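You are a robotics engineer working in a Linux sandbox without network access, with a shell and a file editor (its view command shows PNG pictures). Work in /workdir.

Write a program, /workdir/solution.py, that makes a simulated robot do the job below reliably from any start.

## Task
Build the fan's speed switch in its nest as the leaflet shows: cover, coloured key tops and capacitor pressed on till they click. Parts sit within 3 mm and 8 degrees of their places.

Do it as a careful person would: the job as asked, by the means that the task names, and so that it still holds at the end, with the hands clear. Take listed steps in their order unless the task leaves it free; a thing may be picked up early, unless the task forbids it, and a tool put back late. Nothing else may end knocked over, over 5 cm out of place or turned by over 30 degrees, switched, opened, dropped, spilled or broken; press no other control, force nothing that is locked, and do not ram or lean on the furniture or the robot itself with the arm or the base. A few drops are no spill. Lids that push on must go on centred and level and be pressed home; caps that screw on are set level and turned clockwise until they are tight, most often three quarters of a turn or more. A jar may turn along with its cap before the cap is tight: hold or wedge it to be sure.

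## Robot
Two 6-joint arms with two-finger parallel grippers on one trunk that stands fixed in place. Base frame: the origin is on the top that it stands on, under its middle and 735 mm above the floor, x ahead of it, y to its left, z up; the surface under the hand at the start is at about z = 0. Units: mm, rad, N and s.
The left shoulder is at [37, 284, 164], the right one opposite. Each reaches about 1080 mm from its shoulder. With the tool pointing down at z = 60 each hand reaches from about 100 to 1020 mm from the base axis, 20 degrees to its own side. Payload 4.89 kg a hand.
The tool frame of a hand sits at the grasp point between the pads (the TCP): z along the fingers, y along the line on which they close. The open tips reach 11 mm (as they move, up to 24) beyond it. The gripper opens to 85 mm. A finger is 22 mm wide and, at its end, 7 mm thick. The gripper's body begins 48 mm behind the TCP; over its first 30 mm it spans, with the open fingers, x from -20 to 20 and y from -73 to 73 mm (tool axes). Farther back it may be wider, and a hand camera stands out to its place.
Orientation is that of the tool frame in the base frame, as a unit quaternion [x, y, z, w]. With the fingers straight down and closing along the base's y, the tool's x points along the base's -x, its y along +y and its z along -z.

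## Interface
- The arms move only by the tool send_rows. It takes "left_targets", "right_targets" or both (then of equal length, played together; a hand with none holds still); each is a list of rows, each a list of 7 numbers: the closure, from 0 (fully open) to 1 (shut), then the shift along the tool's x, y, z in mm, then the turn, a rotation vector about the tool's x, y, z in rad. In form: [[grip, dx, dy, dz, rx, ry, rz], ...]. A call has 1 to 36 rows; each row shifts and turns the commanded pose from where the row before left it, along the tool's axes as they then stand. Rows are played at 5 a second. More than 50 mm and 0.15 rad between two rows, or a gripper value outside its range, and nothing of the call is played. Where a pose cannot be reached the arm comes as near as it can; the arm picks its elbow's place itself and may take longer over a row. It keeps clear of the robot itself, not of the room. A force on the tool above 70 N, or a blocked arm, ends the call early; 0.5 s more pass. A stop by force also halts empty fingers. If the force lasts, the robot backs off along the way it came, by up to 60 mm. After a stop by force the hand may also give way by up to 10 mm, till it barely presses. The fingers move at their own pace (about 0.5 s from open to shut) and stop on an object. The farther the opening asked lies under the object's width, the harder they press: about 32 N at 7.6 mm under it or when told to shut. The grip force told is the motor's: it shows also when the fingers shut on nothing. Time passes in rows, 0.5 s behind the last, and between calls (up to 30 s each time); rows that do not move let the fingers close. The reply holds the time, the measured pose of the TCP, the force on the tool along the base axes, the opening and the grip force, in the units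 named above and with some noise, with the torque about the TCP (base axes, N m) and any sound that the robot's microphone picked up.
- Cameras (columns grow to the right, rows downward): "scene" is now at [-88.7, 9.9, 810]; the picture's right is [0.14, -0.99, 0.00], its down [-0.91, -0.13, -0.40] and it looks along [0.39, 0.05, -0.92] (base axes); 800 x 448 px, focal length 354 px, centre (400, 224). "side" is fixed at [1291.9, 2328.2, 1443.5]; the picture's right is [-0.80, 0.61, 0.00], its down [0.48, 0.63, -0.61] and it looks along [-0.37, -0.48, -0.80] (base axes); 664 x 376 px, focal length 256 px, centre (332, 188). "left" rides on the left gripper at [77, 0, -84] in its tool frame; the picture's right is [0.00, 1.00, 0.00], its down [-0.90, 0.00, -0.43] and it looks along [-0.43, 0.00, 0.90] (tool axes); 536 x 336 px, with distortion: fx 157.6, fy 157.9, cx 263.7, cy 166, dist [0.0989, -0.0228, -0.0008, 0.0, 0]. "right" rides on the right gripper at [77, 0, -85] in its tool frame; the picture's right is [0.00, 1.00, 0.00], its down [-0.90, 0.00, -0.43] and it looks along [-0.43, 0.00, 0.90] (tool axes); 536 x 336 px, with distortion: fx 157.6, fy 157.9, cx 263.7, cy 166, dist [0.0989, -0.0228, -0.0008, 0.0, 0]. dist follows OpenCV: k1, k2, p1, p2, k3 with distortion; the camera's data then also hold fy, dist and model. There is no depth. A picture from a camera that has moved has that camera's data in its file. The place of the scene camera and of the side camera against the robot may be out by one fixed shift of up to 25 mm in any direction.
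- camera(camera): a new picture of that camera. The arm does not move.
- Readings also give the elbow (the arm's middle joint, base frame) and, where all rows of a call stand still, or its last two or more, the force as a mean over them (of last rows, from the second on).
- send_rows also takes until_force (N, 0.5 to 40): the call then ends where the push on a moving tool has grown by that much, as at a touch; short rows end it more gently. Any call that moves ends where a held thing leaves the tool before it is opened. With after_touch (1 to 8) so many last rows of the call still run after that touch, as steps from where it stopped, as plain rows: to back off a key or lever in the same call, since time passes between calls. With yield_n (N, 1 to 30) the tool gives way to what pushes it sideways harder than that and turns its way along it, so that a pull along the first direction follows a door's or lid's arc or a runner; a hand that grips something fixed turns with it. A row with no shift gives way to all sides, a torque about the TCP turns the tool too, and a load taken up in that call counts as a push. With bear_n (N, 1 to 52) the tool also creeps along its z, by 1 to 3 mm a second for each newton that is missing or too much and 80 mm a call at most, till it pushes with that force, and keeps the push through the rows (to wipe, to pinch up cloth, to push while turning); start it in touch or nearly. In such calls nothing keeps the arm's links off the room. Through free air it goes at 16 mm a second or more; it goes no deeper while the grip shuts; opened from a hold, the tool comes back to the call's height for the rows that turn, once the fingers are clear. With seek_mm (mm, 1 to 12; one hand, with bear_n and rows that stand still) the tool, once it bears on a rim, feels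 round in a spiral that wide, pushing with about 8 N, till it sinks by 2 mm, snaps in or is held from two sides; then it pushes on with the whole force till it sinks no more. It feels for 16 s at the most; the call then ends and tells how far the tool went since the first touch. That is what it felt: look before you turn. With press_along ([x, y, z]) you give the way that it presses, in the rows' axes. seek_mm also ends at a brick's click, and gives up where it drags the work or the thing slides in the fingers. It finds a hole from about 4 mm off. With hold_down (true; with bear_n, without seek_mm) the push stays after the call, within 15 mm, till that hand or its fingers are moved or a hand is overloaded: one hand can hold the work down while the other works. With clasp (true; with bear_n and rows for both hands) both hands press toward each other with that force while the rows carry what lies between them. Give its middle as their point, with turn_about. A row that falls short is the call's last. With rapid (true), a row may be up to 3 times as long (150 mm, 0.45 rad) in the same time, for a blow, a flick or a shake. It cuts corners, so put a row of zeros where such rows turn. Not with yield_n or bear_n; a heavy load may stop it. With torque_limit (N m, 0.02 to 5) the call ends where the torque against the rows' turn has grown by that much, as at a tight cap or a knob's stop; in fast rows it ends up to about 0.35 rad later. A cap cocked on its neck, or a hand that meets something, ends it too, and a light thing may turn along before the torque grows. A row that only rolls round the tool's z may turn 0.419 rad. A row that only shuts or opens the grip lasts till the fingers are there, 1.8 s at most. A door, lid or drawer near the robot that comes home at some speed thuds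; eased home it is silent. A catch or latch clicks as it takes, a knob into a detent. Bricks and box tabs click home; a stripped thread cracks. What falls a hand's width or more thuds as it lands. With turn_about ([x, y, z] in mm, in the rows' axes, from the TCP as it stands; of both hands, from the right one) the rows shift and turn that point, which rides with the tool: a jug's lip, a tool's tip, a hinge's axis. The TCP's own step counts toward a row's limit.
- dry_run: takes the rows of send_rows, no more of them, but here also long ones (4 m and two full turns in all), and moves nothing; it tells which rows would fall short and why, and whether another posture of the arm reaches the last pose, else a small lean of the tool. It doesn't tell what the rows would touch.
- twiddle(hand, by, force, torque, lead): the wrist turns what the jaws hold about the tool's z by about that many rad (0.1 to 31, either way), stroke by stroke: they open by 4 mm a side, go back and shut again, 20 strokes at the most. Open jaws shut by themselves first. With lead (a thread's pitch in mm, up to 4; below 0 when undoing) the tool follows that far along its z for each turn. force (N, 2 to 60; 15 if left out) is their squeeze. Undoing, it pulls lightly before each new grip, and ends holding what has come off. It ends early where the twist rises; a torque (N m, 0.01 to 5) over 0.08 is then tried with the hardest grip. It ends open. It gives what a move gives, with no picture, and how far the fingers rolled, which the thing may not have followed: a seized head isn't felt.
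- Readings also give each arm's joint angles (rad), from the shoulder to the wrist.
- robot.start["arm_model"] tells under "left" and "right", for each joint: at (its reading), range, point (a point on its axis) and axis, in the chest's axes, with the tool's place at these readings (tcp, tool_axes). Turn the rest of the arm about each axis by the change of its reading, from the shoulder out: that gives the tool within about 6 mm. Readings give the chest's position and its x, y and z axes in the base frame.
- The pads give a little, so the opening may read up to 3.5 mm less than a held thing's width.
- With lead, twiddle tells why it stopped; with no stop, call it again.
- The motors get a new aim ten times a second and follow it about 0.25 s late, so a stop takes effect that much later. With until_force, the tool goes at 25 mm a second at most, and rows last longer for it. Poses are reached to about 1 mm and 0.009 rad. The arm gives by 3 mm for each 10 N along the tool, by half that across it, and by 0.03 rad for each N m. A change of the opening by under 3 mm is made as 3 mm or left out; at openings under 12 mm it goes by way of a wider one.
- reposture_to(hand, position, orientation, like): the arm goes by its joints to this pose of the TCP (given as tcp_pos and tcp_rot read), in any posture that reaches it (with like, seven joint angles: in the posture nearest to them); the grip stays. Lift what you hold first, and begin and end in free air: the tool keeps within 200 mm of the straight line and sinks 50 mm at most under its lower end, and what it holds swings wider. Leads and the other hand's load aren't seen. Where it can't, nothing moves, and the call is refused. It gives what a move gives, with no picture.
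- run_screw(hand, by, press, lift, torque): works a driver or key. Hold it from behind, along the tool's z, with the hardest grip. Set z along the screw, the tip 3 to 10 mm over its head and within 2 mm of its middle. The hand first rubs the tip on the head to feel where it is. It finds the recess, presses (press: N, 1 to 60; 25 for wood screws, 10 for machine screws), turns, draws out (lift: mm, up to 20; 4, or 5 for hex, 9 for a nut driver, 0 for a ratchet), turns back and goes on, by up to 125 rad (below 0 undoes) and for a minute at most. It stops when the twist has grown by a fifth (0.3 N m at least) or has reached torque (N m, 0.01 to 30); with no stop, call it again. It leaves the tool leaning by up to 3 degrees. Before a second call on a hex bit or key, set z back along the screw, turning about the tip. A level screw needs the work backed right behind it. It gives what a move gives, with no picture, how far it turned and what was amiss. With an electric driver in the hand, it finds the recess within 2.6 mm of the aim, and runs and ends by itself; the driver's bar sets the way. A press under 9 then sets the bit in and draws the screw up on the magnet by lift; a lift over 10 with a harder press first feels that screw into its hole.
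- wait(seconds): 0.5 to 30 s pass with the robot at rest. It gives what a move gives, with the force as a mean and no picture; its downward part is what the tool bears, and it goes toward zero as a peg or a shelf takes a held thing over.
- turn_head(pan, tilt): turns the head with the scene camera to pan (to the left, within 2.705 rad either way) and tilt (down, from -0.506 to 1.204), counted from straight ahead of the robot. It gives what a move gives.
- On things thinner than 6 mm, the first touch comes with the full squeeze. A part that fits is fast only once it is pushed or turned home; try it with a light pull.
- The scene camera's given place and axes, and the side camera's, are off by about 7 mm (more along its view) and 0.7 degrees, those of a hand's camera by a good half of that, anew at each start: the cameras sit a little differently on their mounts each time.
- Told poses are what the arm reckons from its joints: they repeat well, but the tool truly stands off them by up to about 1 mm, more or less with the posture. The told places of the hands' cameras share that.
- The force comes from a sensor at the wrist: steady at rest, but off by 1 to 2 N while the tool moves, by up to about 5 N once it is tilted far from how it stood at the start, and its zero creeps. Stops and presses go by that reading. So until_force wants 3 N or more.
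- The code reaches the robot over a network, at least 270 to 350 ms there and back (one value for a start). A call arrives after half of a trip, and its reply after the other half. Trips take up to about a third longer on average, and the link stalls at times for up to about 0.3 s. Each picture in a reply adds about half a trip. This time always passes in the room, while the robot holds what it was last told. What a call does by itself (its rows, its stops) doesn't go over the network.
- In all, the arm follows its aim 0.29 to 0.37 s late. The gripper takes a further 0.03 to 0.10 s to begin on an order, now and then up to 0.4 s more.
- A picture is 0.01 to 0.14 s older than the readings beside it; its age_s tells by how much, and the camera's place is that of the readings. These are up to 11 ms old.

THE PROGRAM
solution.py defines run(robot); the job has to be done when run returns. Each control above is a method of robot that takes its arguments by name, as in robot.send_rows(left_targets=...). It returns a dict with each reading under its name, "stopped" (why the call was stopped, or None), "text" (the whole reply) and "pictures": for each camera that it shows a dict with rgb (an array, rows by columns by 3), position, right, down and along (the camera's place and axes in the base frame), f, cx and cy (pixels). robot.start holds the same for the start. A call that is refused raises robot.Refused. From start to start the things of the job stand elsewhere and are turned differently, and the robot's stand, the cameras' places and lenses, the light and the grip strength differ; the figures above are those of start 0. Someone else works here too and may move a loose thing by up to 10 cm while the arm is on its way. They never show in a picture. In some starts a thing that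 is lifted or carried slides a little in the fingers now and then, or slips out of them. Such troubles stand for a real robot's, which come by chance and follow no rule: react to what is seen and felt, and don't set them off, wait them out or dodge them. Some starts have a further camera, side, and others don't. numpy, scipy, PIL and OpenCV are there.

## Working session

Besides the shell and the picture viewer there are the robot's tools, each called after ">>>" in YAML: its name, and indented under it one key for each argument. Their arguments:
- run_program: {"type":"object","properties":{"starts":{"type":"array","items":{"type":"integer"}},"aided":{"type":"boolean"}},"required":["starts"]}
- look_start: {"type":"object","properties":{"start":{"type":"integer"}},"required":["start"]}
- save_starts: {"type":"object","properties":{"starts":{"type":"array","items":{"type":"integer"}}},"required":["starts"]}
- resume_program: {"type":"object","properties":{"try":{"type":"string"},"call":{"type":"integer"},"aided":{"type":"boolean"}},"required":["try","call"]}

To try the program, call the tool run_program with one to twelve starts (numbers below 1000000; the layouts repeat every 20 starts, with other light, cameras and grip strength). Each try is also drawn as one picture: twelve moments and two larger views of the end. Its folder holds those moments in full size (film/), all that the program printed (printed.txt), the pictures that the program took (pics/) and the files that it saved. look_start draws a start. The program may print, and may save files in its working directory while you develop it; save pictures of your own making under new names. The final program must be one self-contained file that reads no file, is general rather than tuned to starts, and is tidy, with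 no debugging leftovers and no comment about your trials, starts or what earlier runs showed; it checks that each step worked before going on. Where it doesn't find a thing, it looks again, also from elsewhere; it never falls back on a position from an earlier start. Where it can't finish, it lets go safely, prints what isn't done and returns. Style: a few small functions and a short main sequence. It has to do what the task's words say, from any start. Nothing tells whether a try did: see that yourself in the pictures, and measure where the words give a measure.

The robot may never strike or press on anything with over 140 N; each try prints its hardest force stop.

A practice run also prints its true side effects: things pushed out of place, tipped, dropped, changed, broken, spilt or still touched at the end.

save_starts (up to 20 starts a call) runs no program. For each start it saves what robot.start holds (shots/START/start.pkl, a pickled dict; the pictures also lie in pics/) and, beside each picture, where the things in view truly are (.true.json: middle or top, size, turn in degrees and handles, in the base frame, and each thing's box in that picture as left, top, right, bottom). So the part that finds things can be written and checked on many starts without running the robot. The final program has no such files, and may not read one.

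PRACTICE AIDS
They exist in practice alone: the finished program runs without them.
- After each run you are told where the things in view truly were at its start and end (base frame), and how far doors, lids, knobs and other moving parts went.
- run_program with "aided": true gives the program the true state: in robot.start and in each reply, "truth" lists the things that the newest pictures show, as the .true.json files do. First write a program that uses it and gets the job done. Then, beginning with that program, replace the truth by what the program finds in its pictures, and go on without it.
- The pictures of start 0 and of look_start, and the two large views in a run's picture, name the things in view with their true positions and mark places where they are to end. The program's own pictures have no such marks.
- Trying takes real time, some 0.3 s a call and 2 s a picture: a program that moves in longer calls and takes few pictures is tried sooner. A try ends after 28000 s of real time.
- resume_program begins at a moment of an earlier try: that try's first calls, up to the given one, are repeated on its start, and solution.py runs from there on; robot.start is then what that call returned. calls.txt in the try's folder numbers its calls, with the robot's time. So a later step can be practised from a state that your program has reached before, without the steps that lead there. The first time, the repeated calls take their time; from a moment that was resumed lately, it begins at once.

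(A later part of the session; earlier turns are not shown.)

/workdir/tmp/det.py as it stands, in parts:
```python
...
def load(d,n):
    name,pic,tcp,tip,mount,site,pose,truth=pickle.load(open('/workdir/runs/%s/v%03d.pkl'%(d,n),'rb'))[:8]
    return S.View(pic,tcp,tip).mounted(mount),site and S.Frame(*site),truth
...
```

View /workdir/tmp/ends0.png

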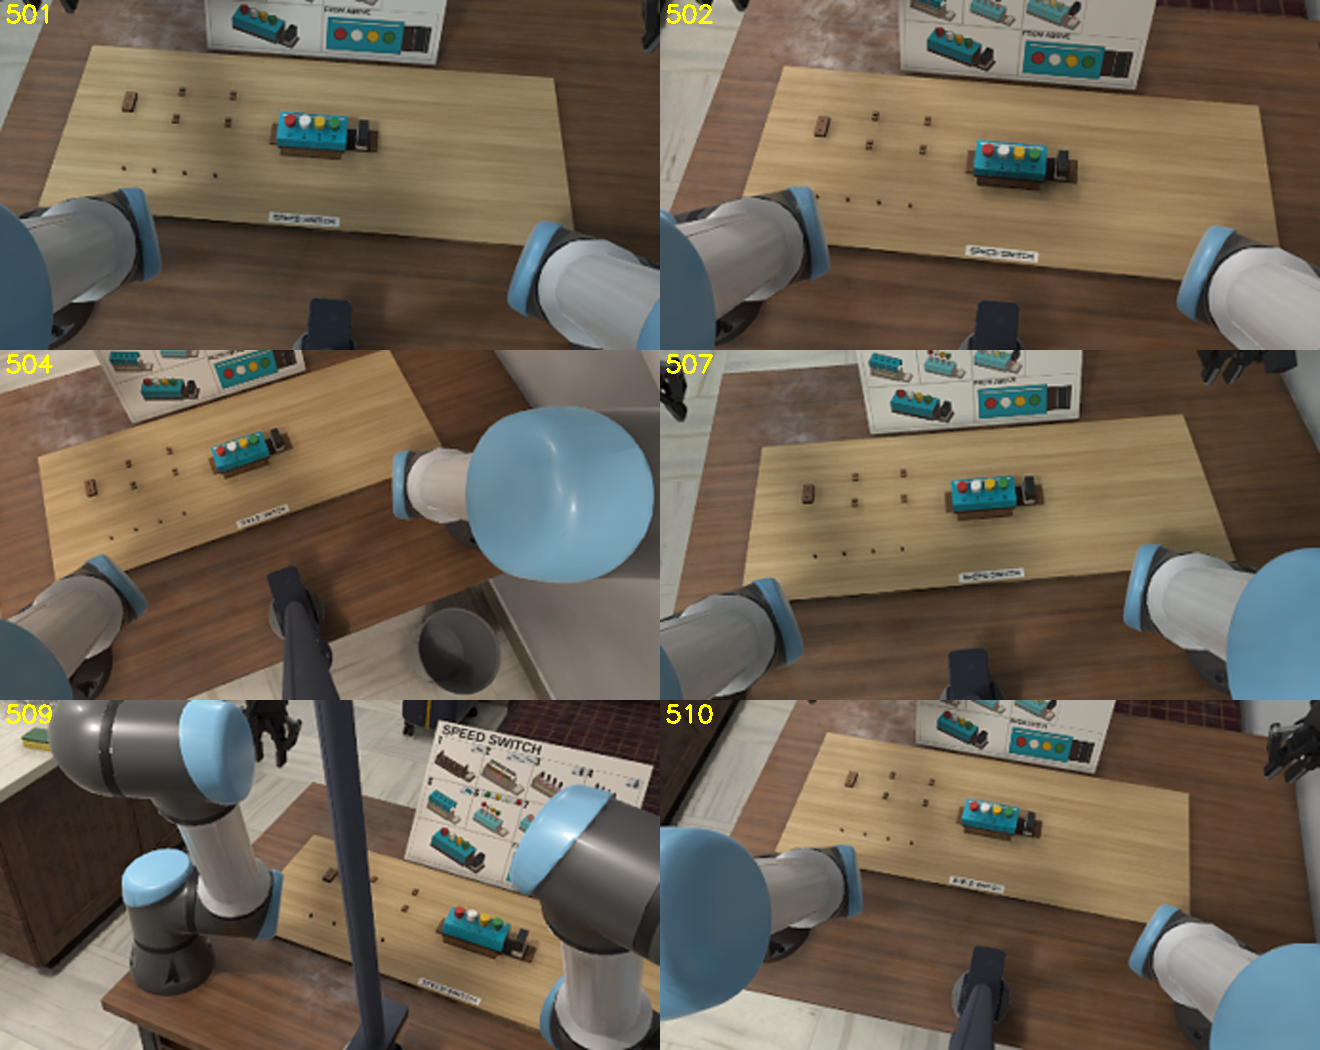

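View /workdir/tmp/ends1.png

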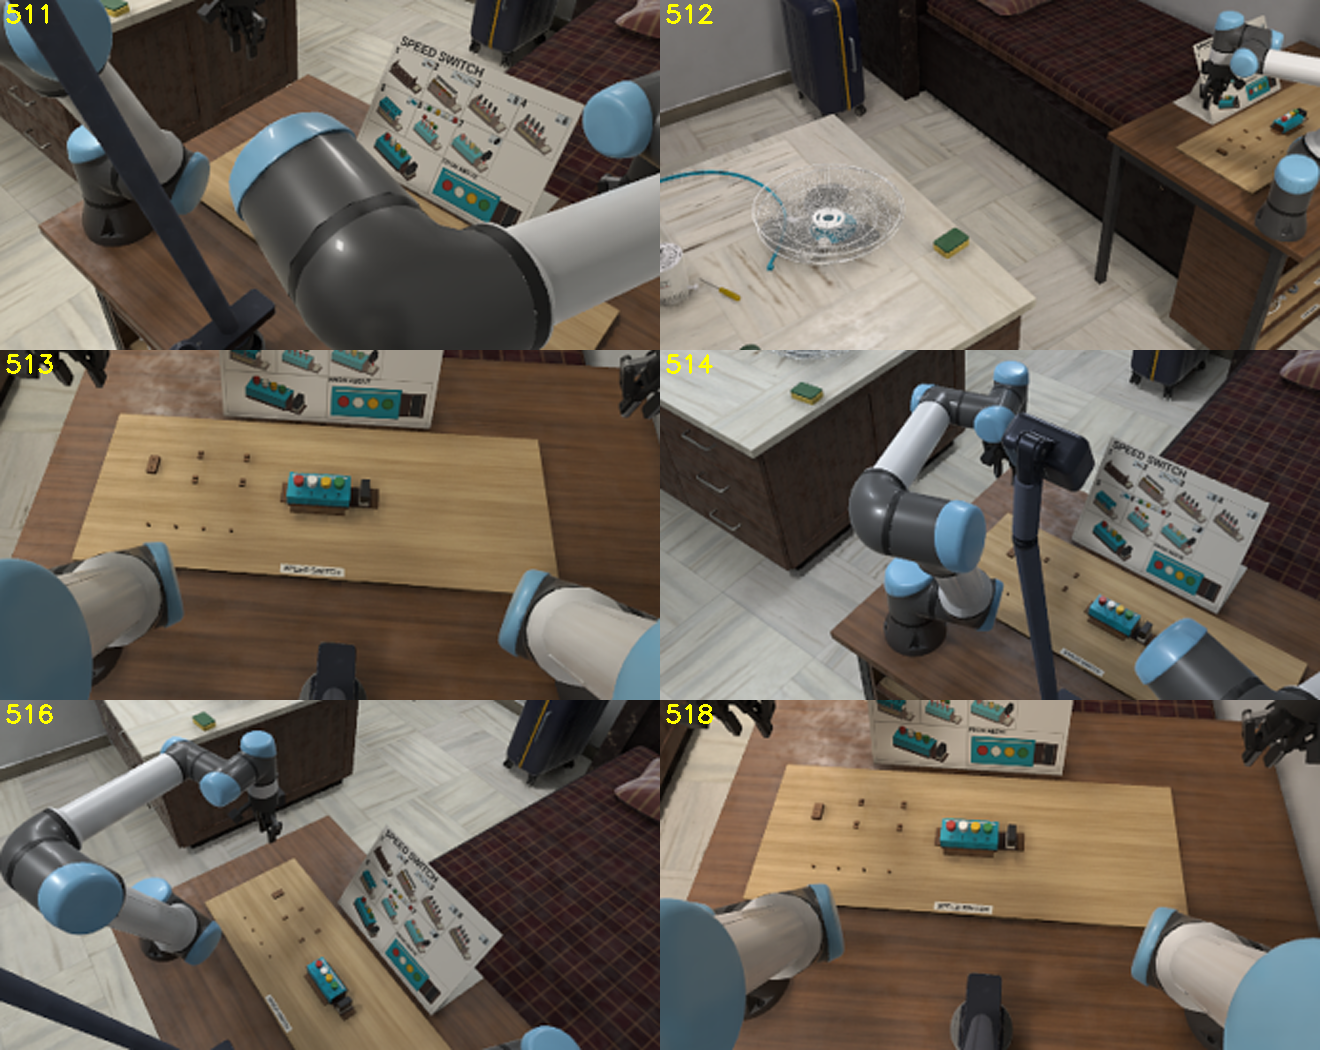

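View /workdir/runs/049_start511/film.png

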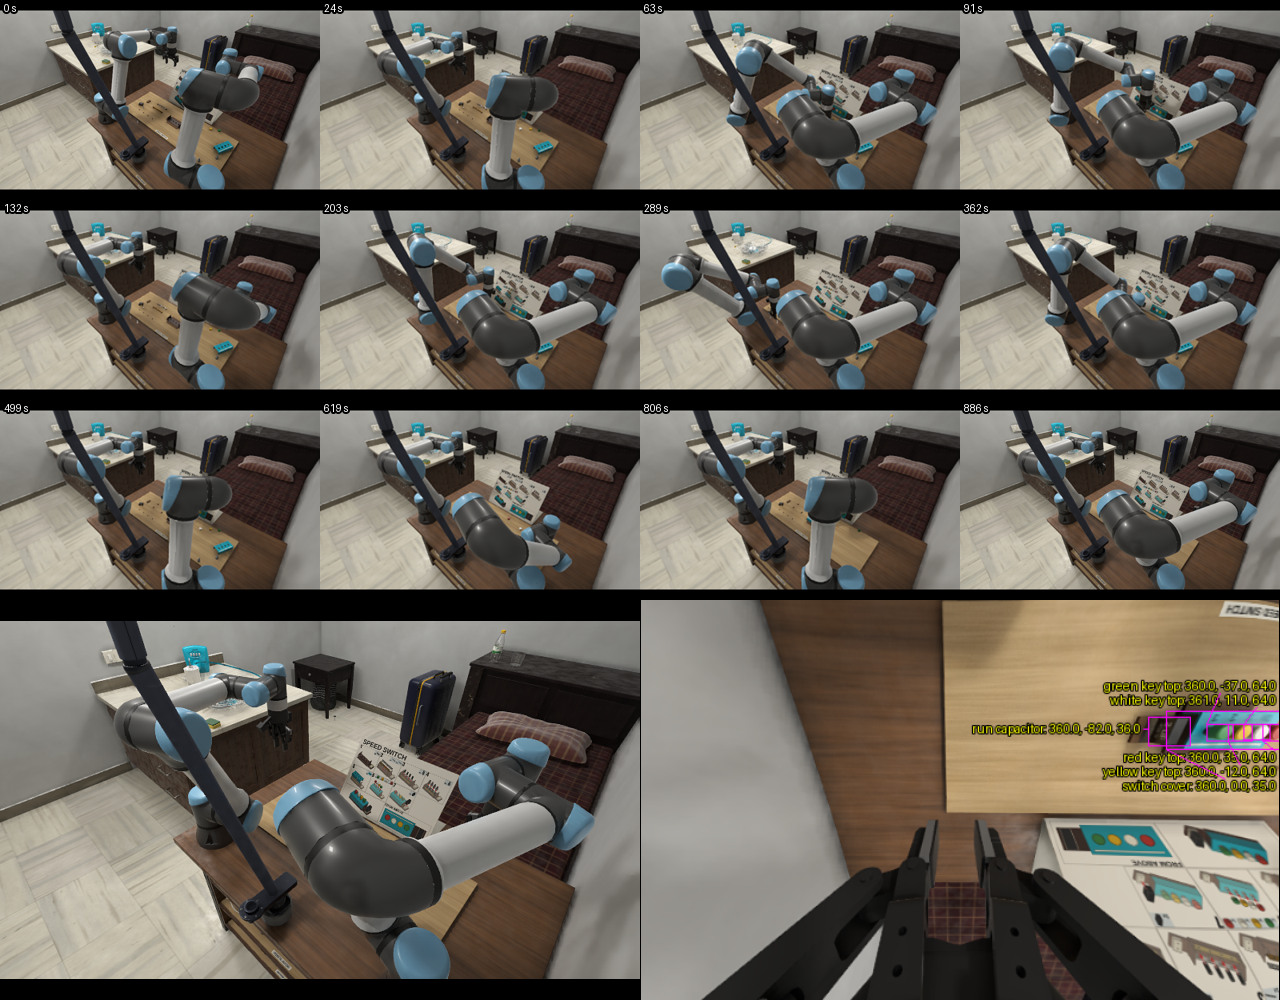

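View /workdir/runs/049_start512/film.png

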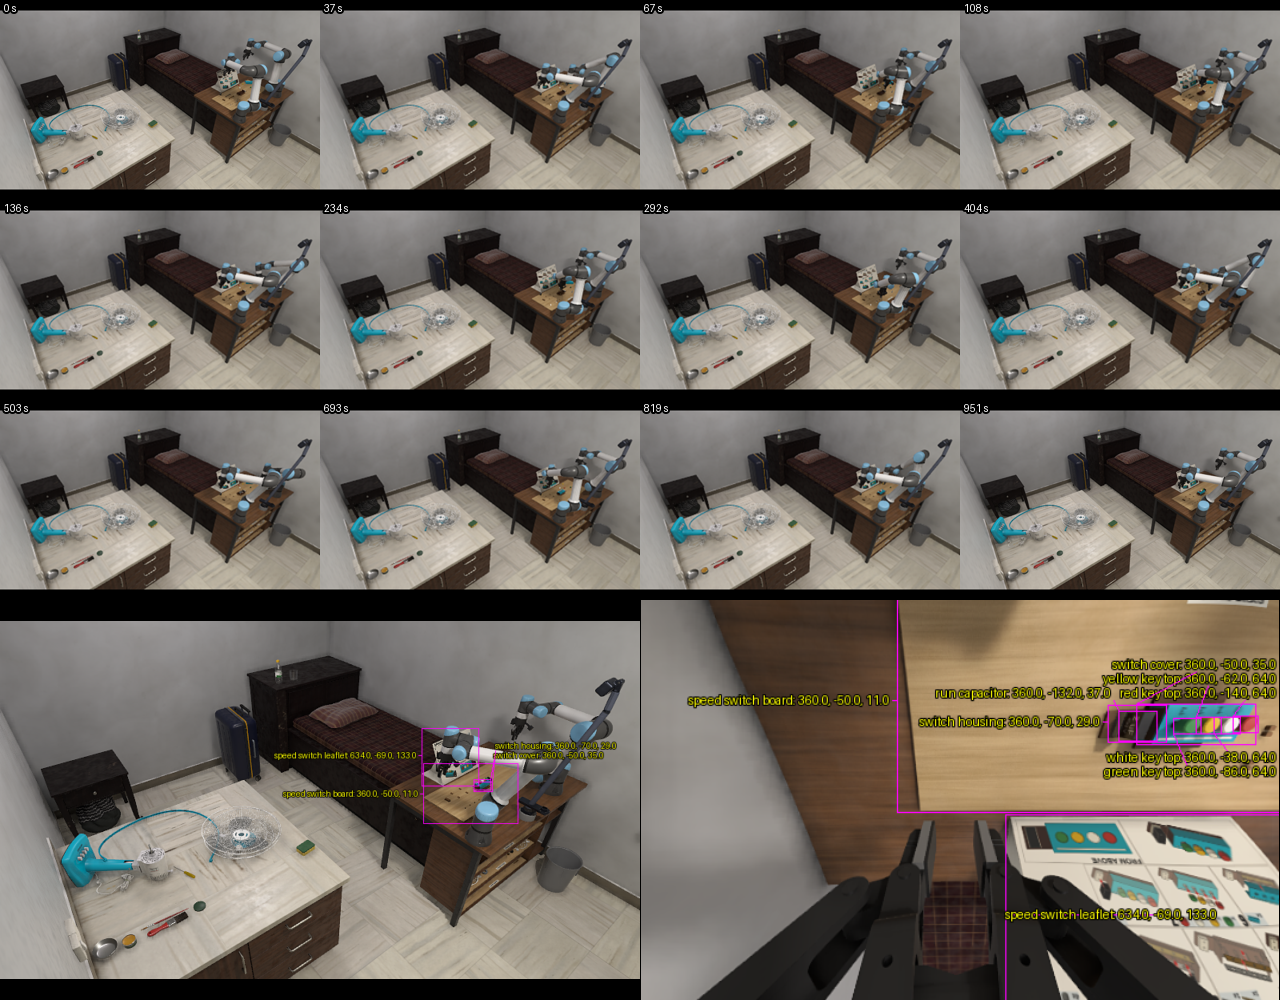

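```bash
cd /workdir; grep -n '#\|"""' solution.py | cut -c1-150 | grep -i 'start\|trial\|batch\|run \|earlier\|todo\|debug\|dev' ; echo ---; grep -n 'print(\|^import\|^from\|sleep' solution.py; echo ---; ls runs/049_start511/pics | head -6; ls runs/049_start511/pics | wc -l; sed -n '/^class Bench/,/^# ----.*picking/p' solution.py
```

```text
327:    """Turns the frame about the socket until the nest's long edges run along it."""
---
6:from collections import defaultdict, namedtuple
7:from itertools import islice
9:import cv2
10:import numpy as np
11:from scipy.optimize import least_squares
12:from scipy.spatial import ConvexHull
13:from scipy.spatial.transform import Rotation
1164:        print(f"Stopped: {trouble}. Not fitted:", ", ".join(seat.kind.name for seat in steps))
---
000_left.json
000_left.png
000_right.json
000_right.png
000_scene.json
000_scene.png
160
class Bench:
    """The two arms, the housing and what is known of the loose parts."""

    def __init__(self, robot):
        self.arms = [Arm(robot, "left"), Arm(robot, "right")]
        self.active = None
        self.site = None
        self.built = list(HOUSING)      # the switch so far, in the housing's frame
        self.wanted = list(KINDS)
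        self.things = []
        self.barred = []                # poses that the hand has failed to get to
        self.misses = []                # places where the jaws have not found what the pictures showed
        self.inspected = []             # places that have had a close look

    def pieces(self, but=None):
        fixed = [self.site.world(piece) for piece in self.built + FIXTURES]
        return fixed + [piece for thing in self.things if thing is not but for piece in thing.pieces()]

    def room_for_hand(self, near, but=None):
        """A function that tells by how much the hand's points clear the things near a place."""
        pieces = [piece for piece in self.pieces(but) if np.linalg.norm(piece - near, axis=1).min() < 240]
        solids = [solid(piece) for piece in pieces + [self.site.world(LEAFLET)]]
        return lambda hand: clearance(hand, solids)

    def is_barred(self, pose):
        return any(np.linalg.norm(pose.tip - old.tip) < 5 and abs(wrap(pose.yaw - old.yaw)) < 10 for old in self.barred)

    def way(self, arm, pose, hang=0.0):
        """The poses that lead an arm, with a load that hangs so far below its tips, over everything to a pose."""
        top = max([50.0] + [piece[:, 2].max() for piece in (self.pieces() if self.site else [])])
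        z = top + hang + 12 + 11 * np.sin(np.radians(max(abs(pose.pitch), abs(arm.pose.pitch))))
        return arm.ascent(arm.pose, z) + arm.ascent(pose, z)[::-1]

    def travel(self, arm, pose, opening):
        """Brings the empty hand to a pose, setting its jaws once they are clear of everything."""
        way = self.way(arm, pose)
        if opening != arm.opening and way[2].tip[2] > arm.pose.tip[2] + 5:
            arm.move(*way[:3])
        arm.opening = opening
        return arm.move(*self.way(arm, pose))

    def use(self, arm):
        """Gets the other arm out of the way."""
        if self.active not in (arm, None):
            self.park(self.active)
        self.active = arm

    def park(self, arm):
        arm.move(*self.way(arm, Pose(np.array([400.0, 400.0 * arm.side, 250.0]), 0, 0)))

    def view_from(self, arm, pose):
        """A picture from a pose, drawn back from the leaflet if need be; none if the arm cannot get there."""
        self.use(arm)
        while self.site and clearance(hand_points(pose, 0), [solid(self.site.world(LEAFLET))]) < 24:
            pose = pose._replace(tip=pose.tip - 5 * heading(self.site.yaw))
        if not arm.can_reach(*self.way(arm, pose)):
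            return []
        self.travel(arm, pose, 0)
        return [arm.look()]

    def update(self, views, centre, radius):
        """Replaces what is known of the parts within a radius by what the views show."""
        def inside(thing):
            return np.linalg.norm(thing.centre[:2] - centre[:2]) < radius
        found = [thing for thing in find_things(views, self.active.site, self.built, self.wanted, centre, radius + 25)
                 if count_near(self.misses, thing.centre, 5) < 3]
        self.things = [thing for thing in self.things if not inside(thing)] + list(filter(inside, found))

    def survey(self, shift=0.0):
        views = []
        for arm in sorted(self.arms, key=lambda arm: arm is not self.active):
            for x, y, pitch in ((400, 110, 8), (215, 110, 15), (225, 300, 22), (290, 400, 15), (400, 330, 8)):
                views += self.view_from(arm, camera_at([x + shift, (y - 2 * shift) * arm.side, 235 + shift], 0, pitch))
        self.update(views, self.site.origin, 900)

    def arm_for(self, place):
        """The arm on a place's side; near the middle, the one that is at work."""
        return max(self.arms, key=lambda arm: arm.side * place[1] + 120 * (arm is self.active))

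    def inspect(self, place):
        """Takes a close look at a place from two sides, and from others than the time before."""
        arm, again = self.arm_for(place), count_near(self.inspected, place, 20)
        self.inspected.append(place)
        distance, yaw = np.linalg.norm((place - arm.base)[:2]), azimuth(place - arm.base)
        pitch = np.interp(distance, (170, 290), (25, 0))
        views = []
        for back, aside in ((5, 45), (45, -45)):
            spot = [max(distance - back, 150), aside * (-1) ** again, 175 + pitch + again % 3 * 8]
            views += self.view_from(arm, camera_at(arm.base + turn("z", yaw) @ spot, yaw, pitch))
        if views:
            self.update(views, place, 75)

    def locate(self, kind):
        """The plainly seen part of this kind that is nearest to the housing, as a close look has just shown it."""
        def cost(thing):
            return np.linalg.norm(thing.centre - self.site.origin) + 3000 * max(0.87 - thing.likeness, 0)

        for shift in (0, 25, 50, None):
            for _ in range(4):
                known = [thing for thing in self.things if thing.kind is kind]
                if not known:
                    break
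                place = min(known, key=cost).centre
                self.inspect(place)
                near = [thing for thing in self.things if thing.kind is kind and np.linalg.norm(thing.centre - place) < 30]
                if near:
                    return min(near, key=lambda thing: np.linalg.norm(thing.centre - place))
            if shift is None:
                raise Failed(f"the {kind.name} is nowhere to be seen")
            self.survey(shift)

    def free_spots(self, radius):
        """Places on the board near the housing with so much room round them, the best first."""
        solids = [solid(piece) for piece in self.pieces()]
        spots = self.site.world([[x, y, BOARD_TOP] for x in range(-115, 130, 15) for y in range(-300, 301, 20)])
        rooms = np.min([distances(spots, faces[abs(faces[:, 2]) < 0.5]) for faces in solids], 0)
        rooms = np.minimum(rooms, 165 - abs(self.site.local(spots)[:, 0]))
        costs = 5 * np.maximum(radius - rooms, 0) + 0.3 * np.linalg.norm(spots - self.site.origin, axis=1)
        costs += np.maximum(300 - np.min([np.linalg.norm(spots - arm.base, axis=1) for arm in self.arms], 0), 0)
        costs += 100 * (distances(spots, solid(self.site.world(LABEL))) < 25)
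        return spots[np.argsort(costs)]


def camera_at(place, yaw, pitch):
    """The pose that brings the hand's camera to a place."""
    pose = Pose(np.array(place, float), yaw, pitch)
    return pose._replace(tip=pose.tip - tool_axes(pose) @ [77, 0, -85 - TIP])


def find_housing(bench, arm):
    """Finds the housing with an arm's camera, and from it how that camera sits on the hand."""
    for x, y in ((300, 0), (260, 120), (340, -120), (400, 200 * arm.side)):
        views = bench.view_from(arm, camera_at([x, y, 300], 0, 8))
        score, site = spot_housing(views[0], np.array([x + 40, y])) if views else (0, None)
        if score < 0.7:
            continue
        socket = Pose(site.world(SOCKET_HOLES.mean(0)), site.yaw, 0)
        arm.move(*bench.way(arm, at_height(socket, 55)))
        if not arm.touch(at_height(socket, 10), stride=2.5):
            continue
        site.origin[2] = arm.tip[2] - socket.tip[2]
        for yaw, pitch, ahead, aside, z in ((0, 0, 40, 0, 190), (0, 0, 50, 70, 85), (0, 25, 30, -50, 55), (0, -25, 0, 0, 55),
                                            (-90, 0, 70, 30, 70), (-90, 0, -5, 0, 60), (45, 0, 50, 0, 130),
                                            (90, 0, 0, 0, 50), (90, 0, 82, 0, 62), (90, 0, 120, 0, 130)):
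            tip = site.world([0, -82, z]) + turn("z", site.yaw + yaw) @ [ahead, aside, 0]
            views += bench.view_from(arm, Pose(tip, site.yaw + yaw, pitch))
        result = calibrate(views, site, arm.mount)
        if result:
            arm.mount, arm.site = result
            return arm.site
    raise Failed("the housing is nowhere to be seen")


# ---------------------------------------------------------------- picking up and putting down
```

```bash
cd /workdir; cat runs/049_start513/pics/$(ls runs/049_start513/pics | grep json | tail -1) | head -c 600; echo; python3 - <<'E'
import glob, json, numpy as np, os
for d in sorted(glob.glob('runs/049_start5*')):
    fs=[f for f in sorted(glob.glob(d+'/pics/*.json')) if not os.path.basename(f).startswith('000') and 'true' not in f]
    calls=[l.split() for l in open(d+'/calls.txt')]
    cams=[(int(c[0]),float(c[1])) for c in calls if c[3]=='camera']
    P=[json.load(open(f)) for f in fs]
    out=[]
    for i in range(32,len(P)-1,2):
        p=(np.array(P[i]['position'])+np.array(P[i+1]['position']))/2
        nxt=cams[i+2][0] if i+2<len(cams) else len(calls)
        out.append('%s%d,%d(%d)'%(os.path.basename(fs[i]).split('_')[1][0],p[0],p[1],nxt-cams[i+1][0]))
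    print(d[-3:],len(P),' '.join(out))
E
```

```text
{"position": [197.0, 122.8, 175.0], "right": [0.8344, 0.5511, -0.0031], "down": [0.4987, -0.7526, 0.4302], "along": [0.2347, -0.3604, -0.9027], "f": 157.6, "cx": 263.7, "cy": 166.0, "fy": 157.9, "dist": [0.0989, -0.0228, -0.0008, 0.0, 0], "model": "radial", "age_s": 0.026}
501 68 l352,253(13) l407,252(13) l261,-28(21) l275,286(18) l218,369(14) l248,72(18) l191,349(16) l247,72(18) r172,-185(18) r275,-234(19) r225,-217(19) r252,-332(19) r439,-223(25) l316,240(24) l449,54(22) r391,-318(21) r334,-275(21) l387,427(21)
502 84 l305,207(13) l360,206(13) l126,240(14) l202,25(28) l227,342(14) l201,24(21) l135,291(14) l200,84(15) l202,25(18) l157,307(11) l159,305(19) l200,84(14) l201,25(18) r122,-187(18) r230,-259(19) r187,-268(15) r202,-23(18) r166,-314(15) r202,-23(17) r324,-266(22) r417,-37(21) r355,-115(21) r273,-281(22) r281,-392(22) l379,331(15) l380,20(20)
504 72 l352,205(13) l409,203(13) l288,179(18) l178,246(20) l249,23(18) l206,272(21) l225,355(14) l249,23(18) r216,-211(21) r277,-246(19) r286,-295(19) r182,-333(17) r261,-140(15) r250,-23(18) r450,-262(22) r367,-211(22) r461,-103(21) r330,-250(21) r351,-354(22) l325,408(21)
507 82 l356,156(13) l409,154(19) l228,184(18) l220,270(18) l175,267(14) l250,-28(21) l272,359(18) r208,-261(23) r257,-326(22) r273,-390(19) r215,-419(16) r248,-71(23) r437,-373(3) r308,-109(3) r257,-349(3) r400,-110(3) l220,204(3) l346,363(4) r345,-350(25) r392,-277(21) r444,-133(21) r322,-309(21) r453,-286(22) l398,311(15) l250,51(33)
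509 68 l356,157(13) l409,156(13) l282,216(21) l176,197(18) l224,312(14) l249,-26(18) l260,325(18) r285,-158(18) r217,-195(18) r289,-239(19) r186,-338(15) r247,-71(18) r399,-352(33) r458,-126(21) r270,-187(22) r307,-400(21) r449,-343(22) l395,358(20)
510 80 l354,252(16) l409,250(13) l263,289(27) l171,271(14) l249,71(18) l203,369(14) l249,71(25) l247,433(14) l249,71(18) r250,-125(18) r173,-172(14) r160,-199(21) r249,-32(15) r250,27(19) r199,-310(15) r251,27(18) r429,-195(22) r439,-60(21) r367,-118(21) r343,-265(16) r343,-266(3) r294,-242(21) r347,-324(22) l314,354(20)
511 76 l354,203(13) l409,202(9) l393,144(3) l409,202(3) l409,202(16) l168,232(17) l287,299(18) l165,300(16) l250,21(18) l217,385(14) l249,21(18) r221,-182(21) r174,-234(19) r195,-313(15) r251,-23(18) r279,-373(19) r368,-368(25) r445,-71(22) r414,-187(21) r455,-239(21) r455,-287(17) l305,344(21)
512 82 l357,156(13) l409,155(13) l275,142(18) l258,191(18) l209,263(18) l256,302(18) r262,-214(18) r187,-252(19) r261,-413(19) r205,-381(15) r248,-71(19) r424,-389(22) r457,-210(16) r449,-212(3) r308,-110(3) r258,-349(3) r399,-109(3) l219,206(3) l345,365(4) r382,-218(21) r426,-164(21) r455,-291(22) r340,-304(22) l452,213(15) l248,52(16)
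513 82 l352,253(9) l345,194(3) l352,253(3) l352,252(13) l407,251(13) r271,-84(18) l270,240(21) l226,334(14) l248,72(18) l199,365(14) l247,72(18) r220,-137(18) r235,-209(19) r277,-311(19) r202,-326(15) r250,26(18) r387,-269(103) r447,21(22) l430,132(22) r456,-206(11) r455,-207(3) r424,-178(24) r452,-273(25) l424,365(16) l245,131(20)
514 72 l353,253(13) l408,251(13) l272,290(18) l197,288(14) l248,72(18) l180,314(14) l248,73(18) l196,358(16) l247,73(18) l290,-21(18) r223,-95(19) r223,-224(19) r226,-335(15) r250,27(19) r442,-263(25) r434,-66(22) r431,-133(21) r386,-325(21) r350,-286(22) l318,312(21)
516 70 l354,252(13) l409,251(13) l285,-2(18) l204,293(14) l250,73(18) l202,317(14) l249,72(18) l229,379(14) l249,72(18) r291,-138(18) r276,-182(19) r209,-179(19) r251,-249(19) r430,-262(24) r356,-138(23) l432,102(22) r333,-265(21) r330,-314(22) l297,247(17)
518 70 l353,253(13) l408,250(13) l228,279(21) l267,370(21) l250,412(14) l248,72(18) l225,432(14) l248,71(25) l272,-27(18) r212,-146(19) r269,-259(19) r167,-247(21) r250,26(18) r340,-337(25) r465,-17(21) r454,-75(21) r426,-224(21) r351,-210(22) l447,277(20)
```

```bash
cd /workdir; python3 - <<'E'
import glob, os, cv2, numpy as np
def pics(n):
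    return [f for f in sorted(glob.glob(f'runs/049_start{n}/pics/*.png')) if not os.path.basename(f).startswith('000')]
def idx(n,k): return 32+2*k
sel=[(511,1),(511,3),(513,0),(513,2),(510,20),(510,21),(512,12),(512,13),(513,20),(513,21),(502,9),(502,10)]
t=[]
for n,k in sel:
    f=pics(n)[idx(n,k)]; im=cv2.imread(f)[20:230,120:420]
    im=cv2.resize(im,None,fx=1.15,fy=1.15,interpolation=cv2.INTER_CUBIC)
    cv2.putText(im,f'{n} look {k}',(5,20),0,0.6,(0,255,255),2); t.append(im)
cv2.imwrite('tmp/o.png',np.vstack([np.hstack(t[i:i+4]) for i in (0,4,8)]))
E
for n in 511 513; do echo $n; awk '$1>=95 && $1<=135 {printf "%s:%s ", $2, substr($4,1,4)}' runs/049_start$n/calls.txt; echo; done
```

```text
511
121.9:dry_ 123.9:send 124.2:came 124.7:dry_ 126.6:send 127.0:came 127.4:dry_ 129.2:send 129.5:came 130.0:dry_ 131.8:send 132.1:came 164.2:send 164.6:dry_ 167.2:send 167.5:came 168.0:dry_ 169.5:send 169.9:came 172.6:dry_ 176.9:send 179.3:send 180.7:send 183.2:send 184.7:send 192.1:send 193.5:send 195.0:send 195.3:dry_ 196.4:send 201.0:send 201.3:came 201.8:dry_ 203.3:send 203.7:came 205.7:dry_ 210.0:send 212.4:send 213.8:send 215.4:send 216.5:send 
513
123.9:dry_ 126.1:send 126.4:came 127.0:dry_ 129.1:send 129.4:came 129.9:dry_ 131.7:send 132.0:came 132.5:dry_ 134.3:send 134.6:came 166.8:send 167.2:dry_ 169.6:send 170.0:came 170.5:dry_ 172.1:send 172.4:came 176.1:dry_ 180.3:send 182.7:send 184.1:send 185.9:send 187.1:send 187.4:dry_ 191.8:send 192.1:came 192.6:dry_ 194.2:send 194.6:came 199.6:dry_ 201.0:send 201.3:came 201.8:dry_ 203.3:send 203.7:came 207.3:dry_ 208.7:send 209.0:came 209.5:dry_ 
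```

View /workdir/tmp/o.png

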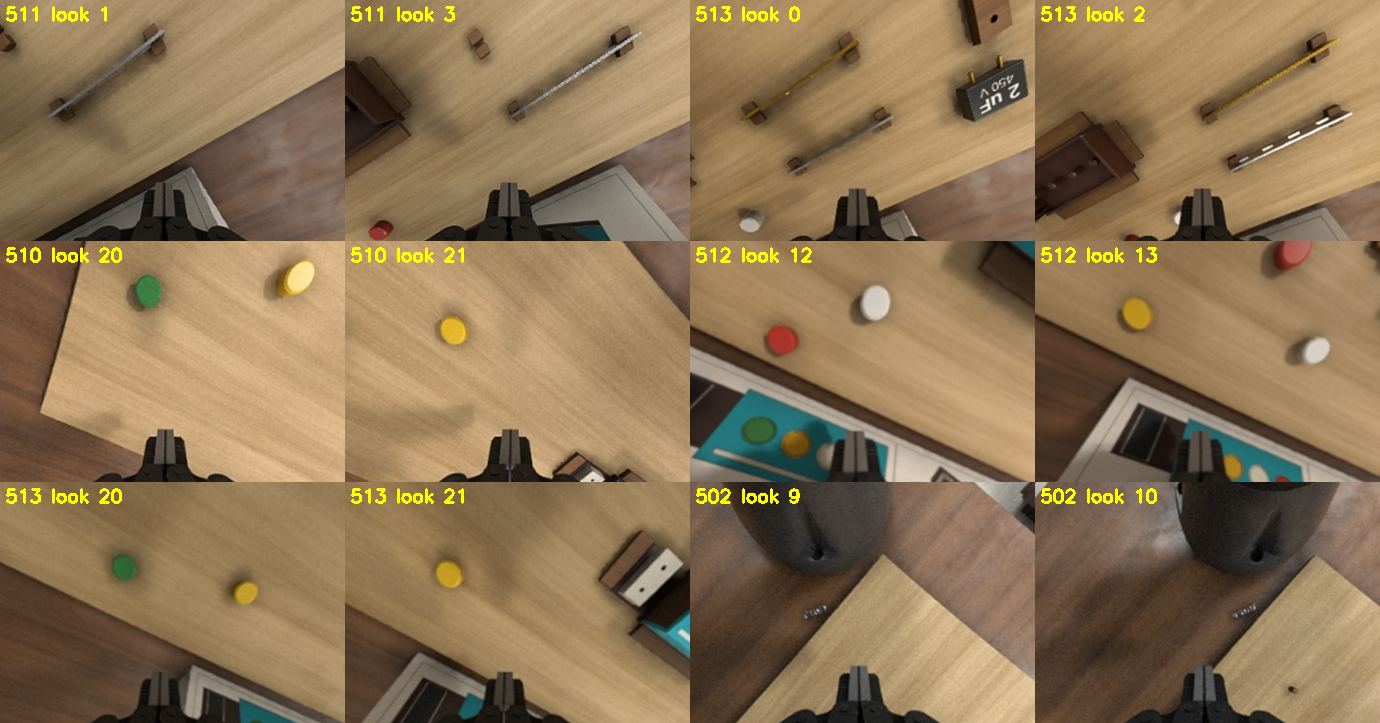

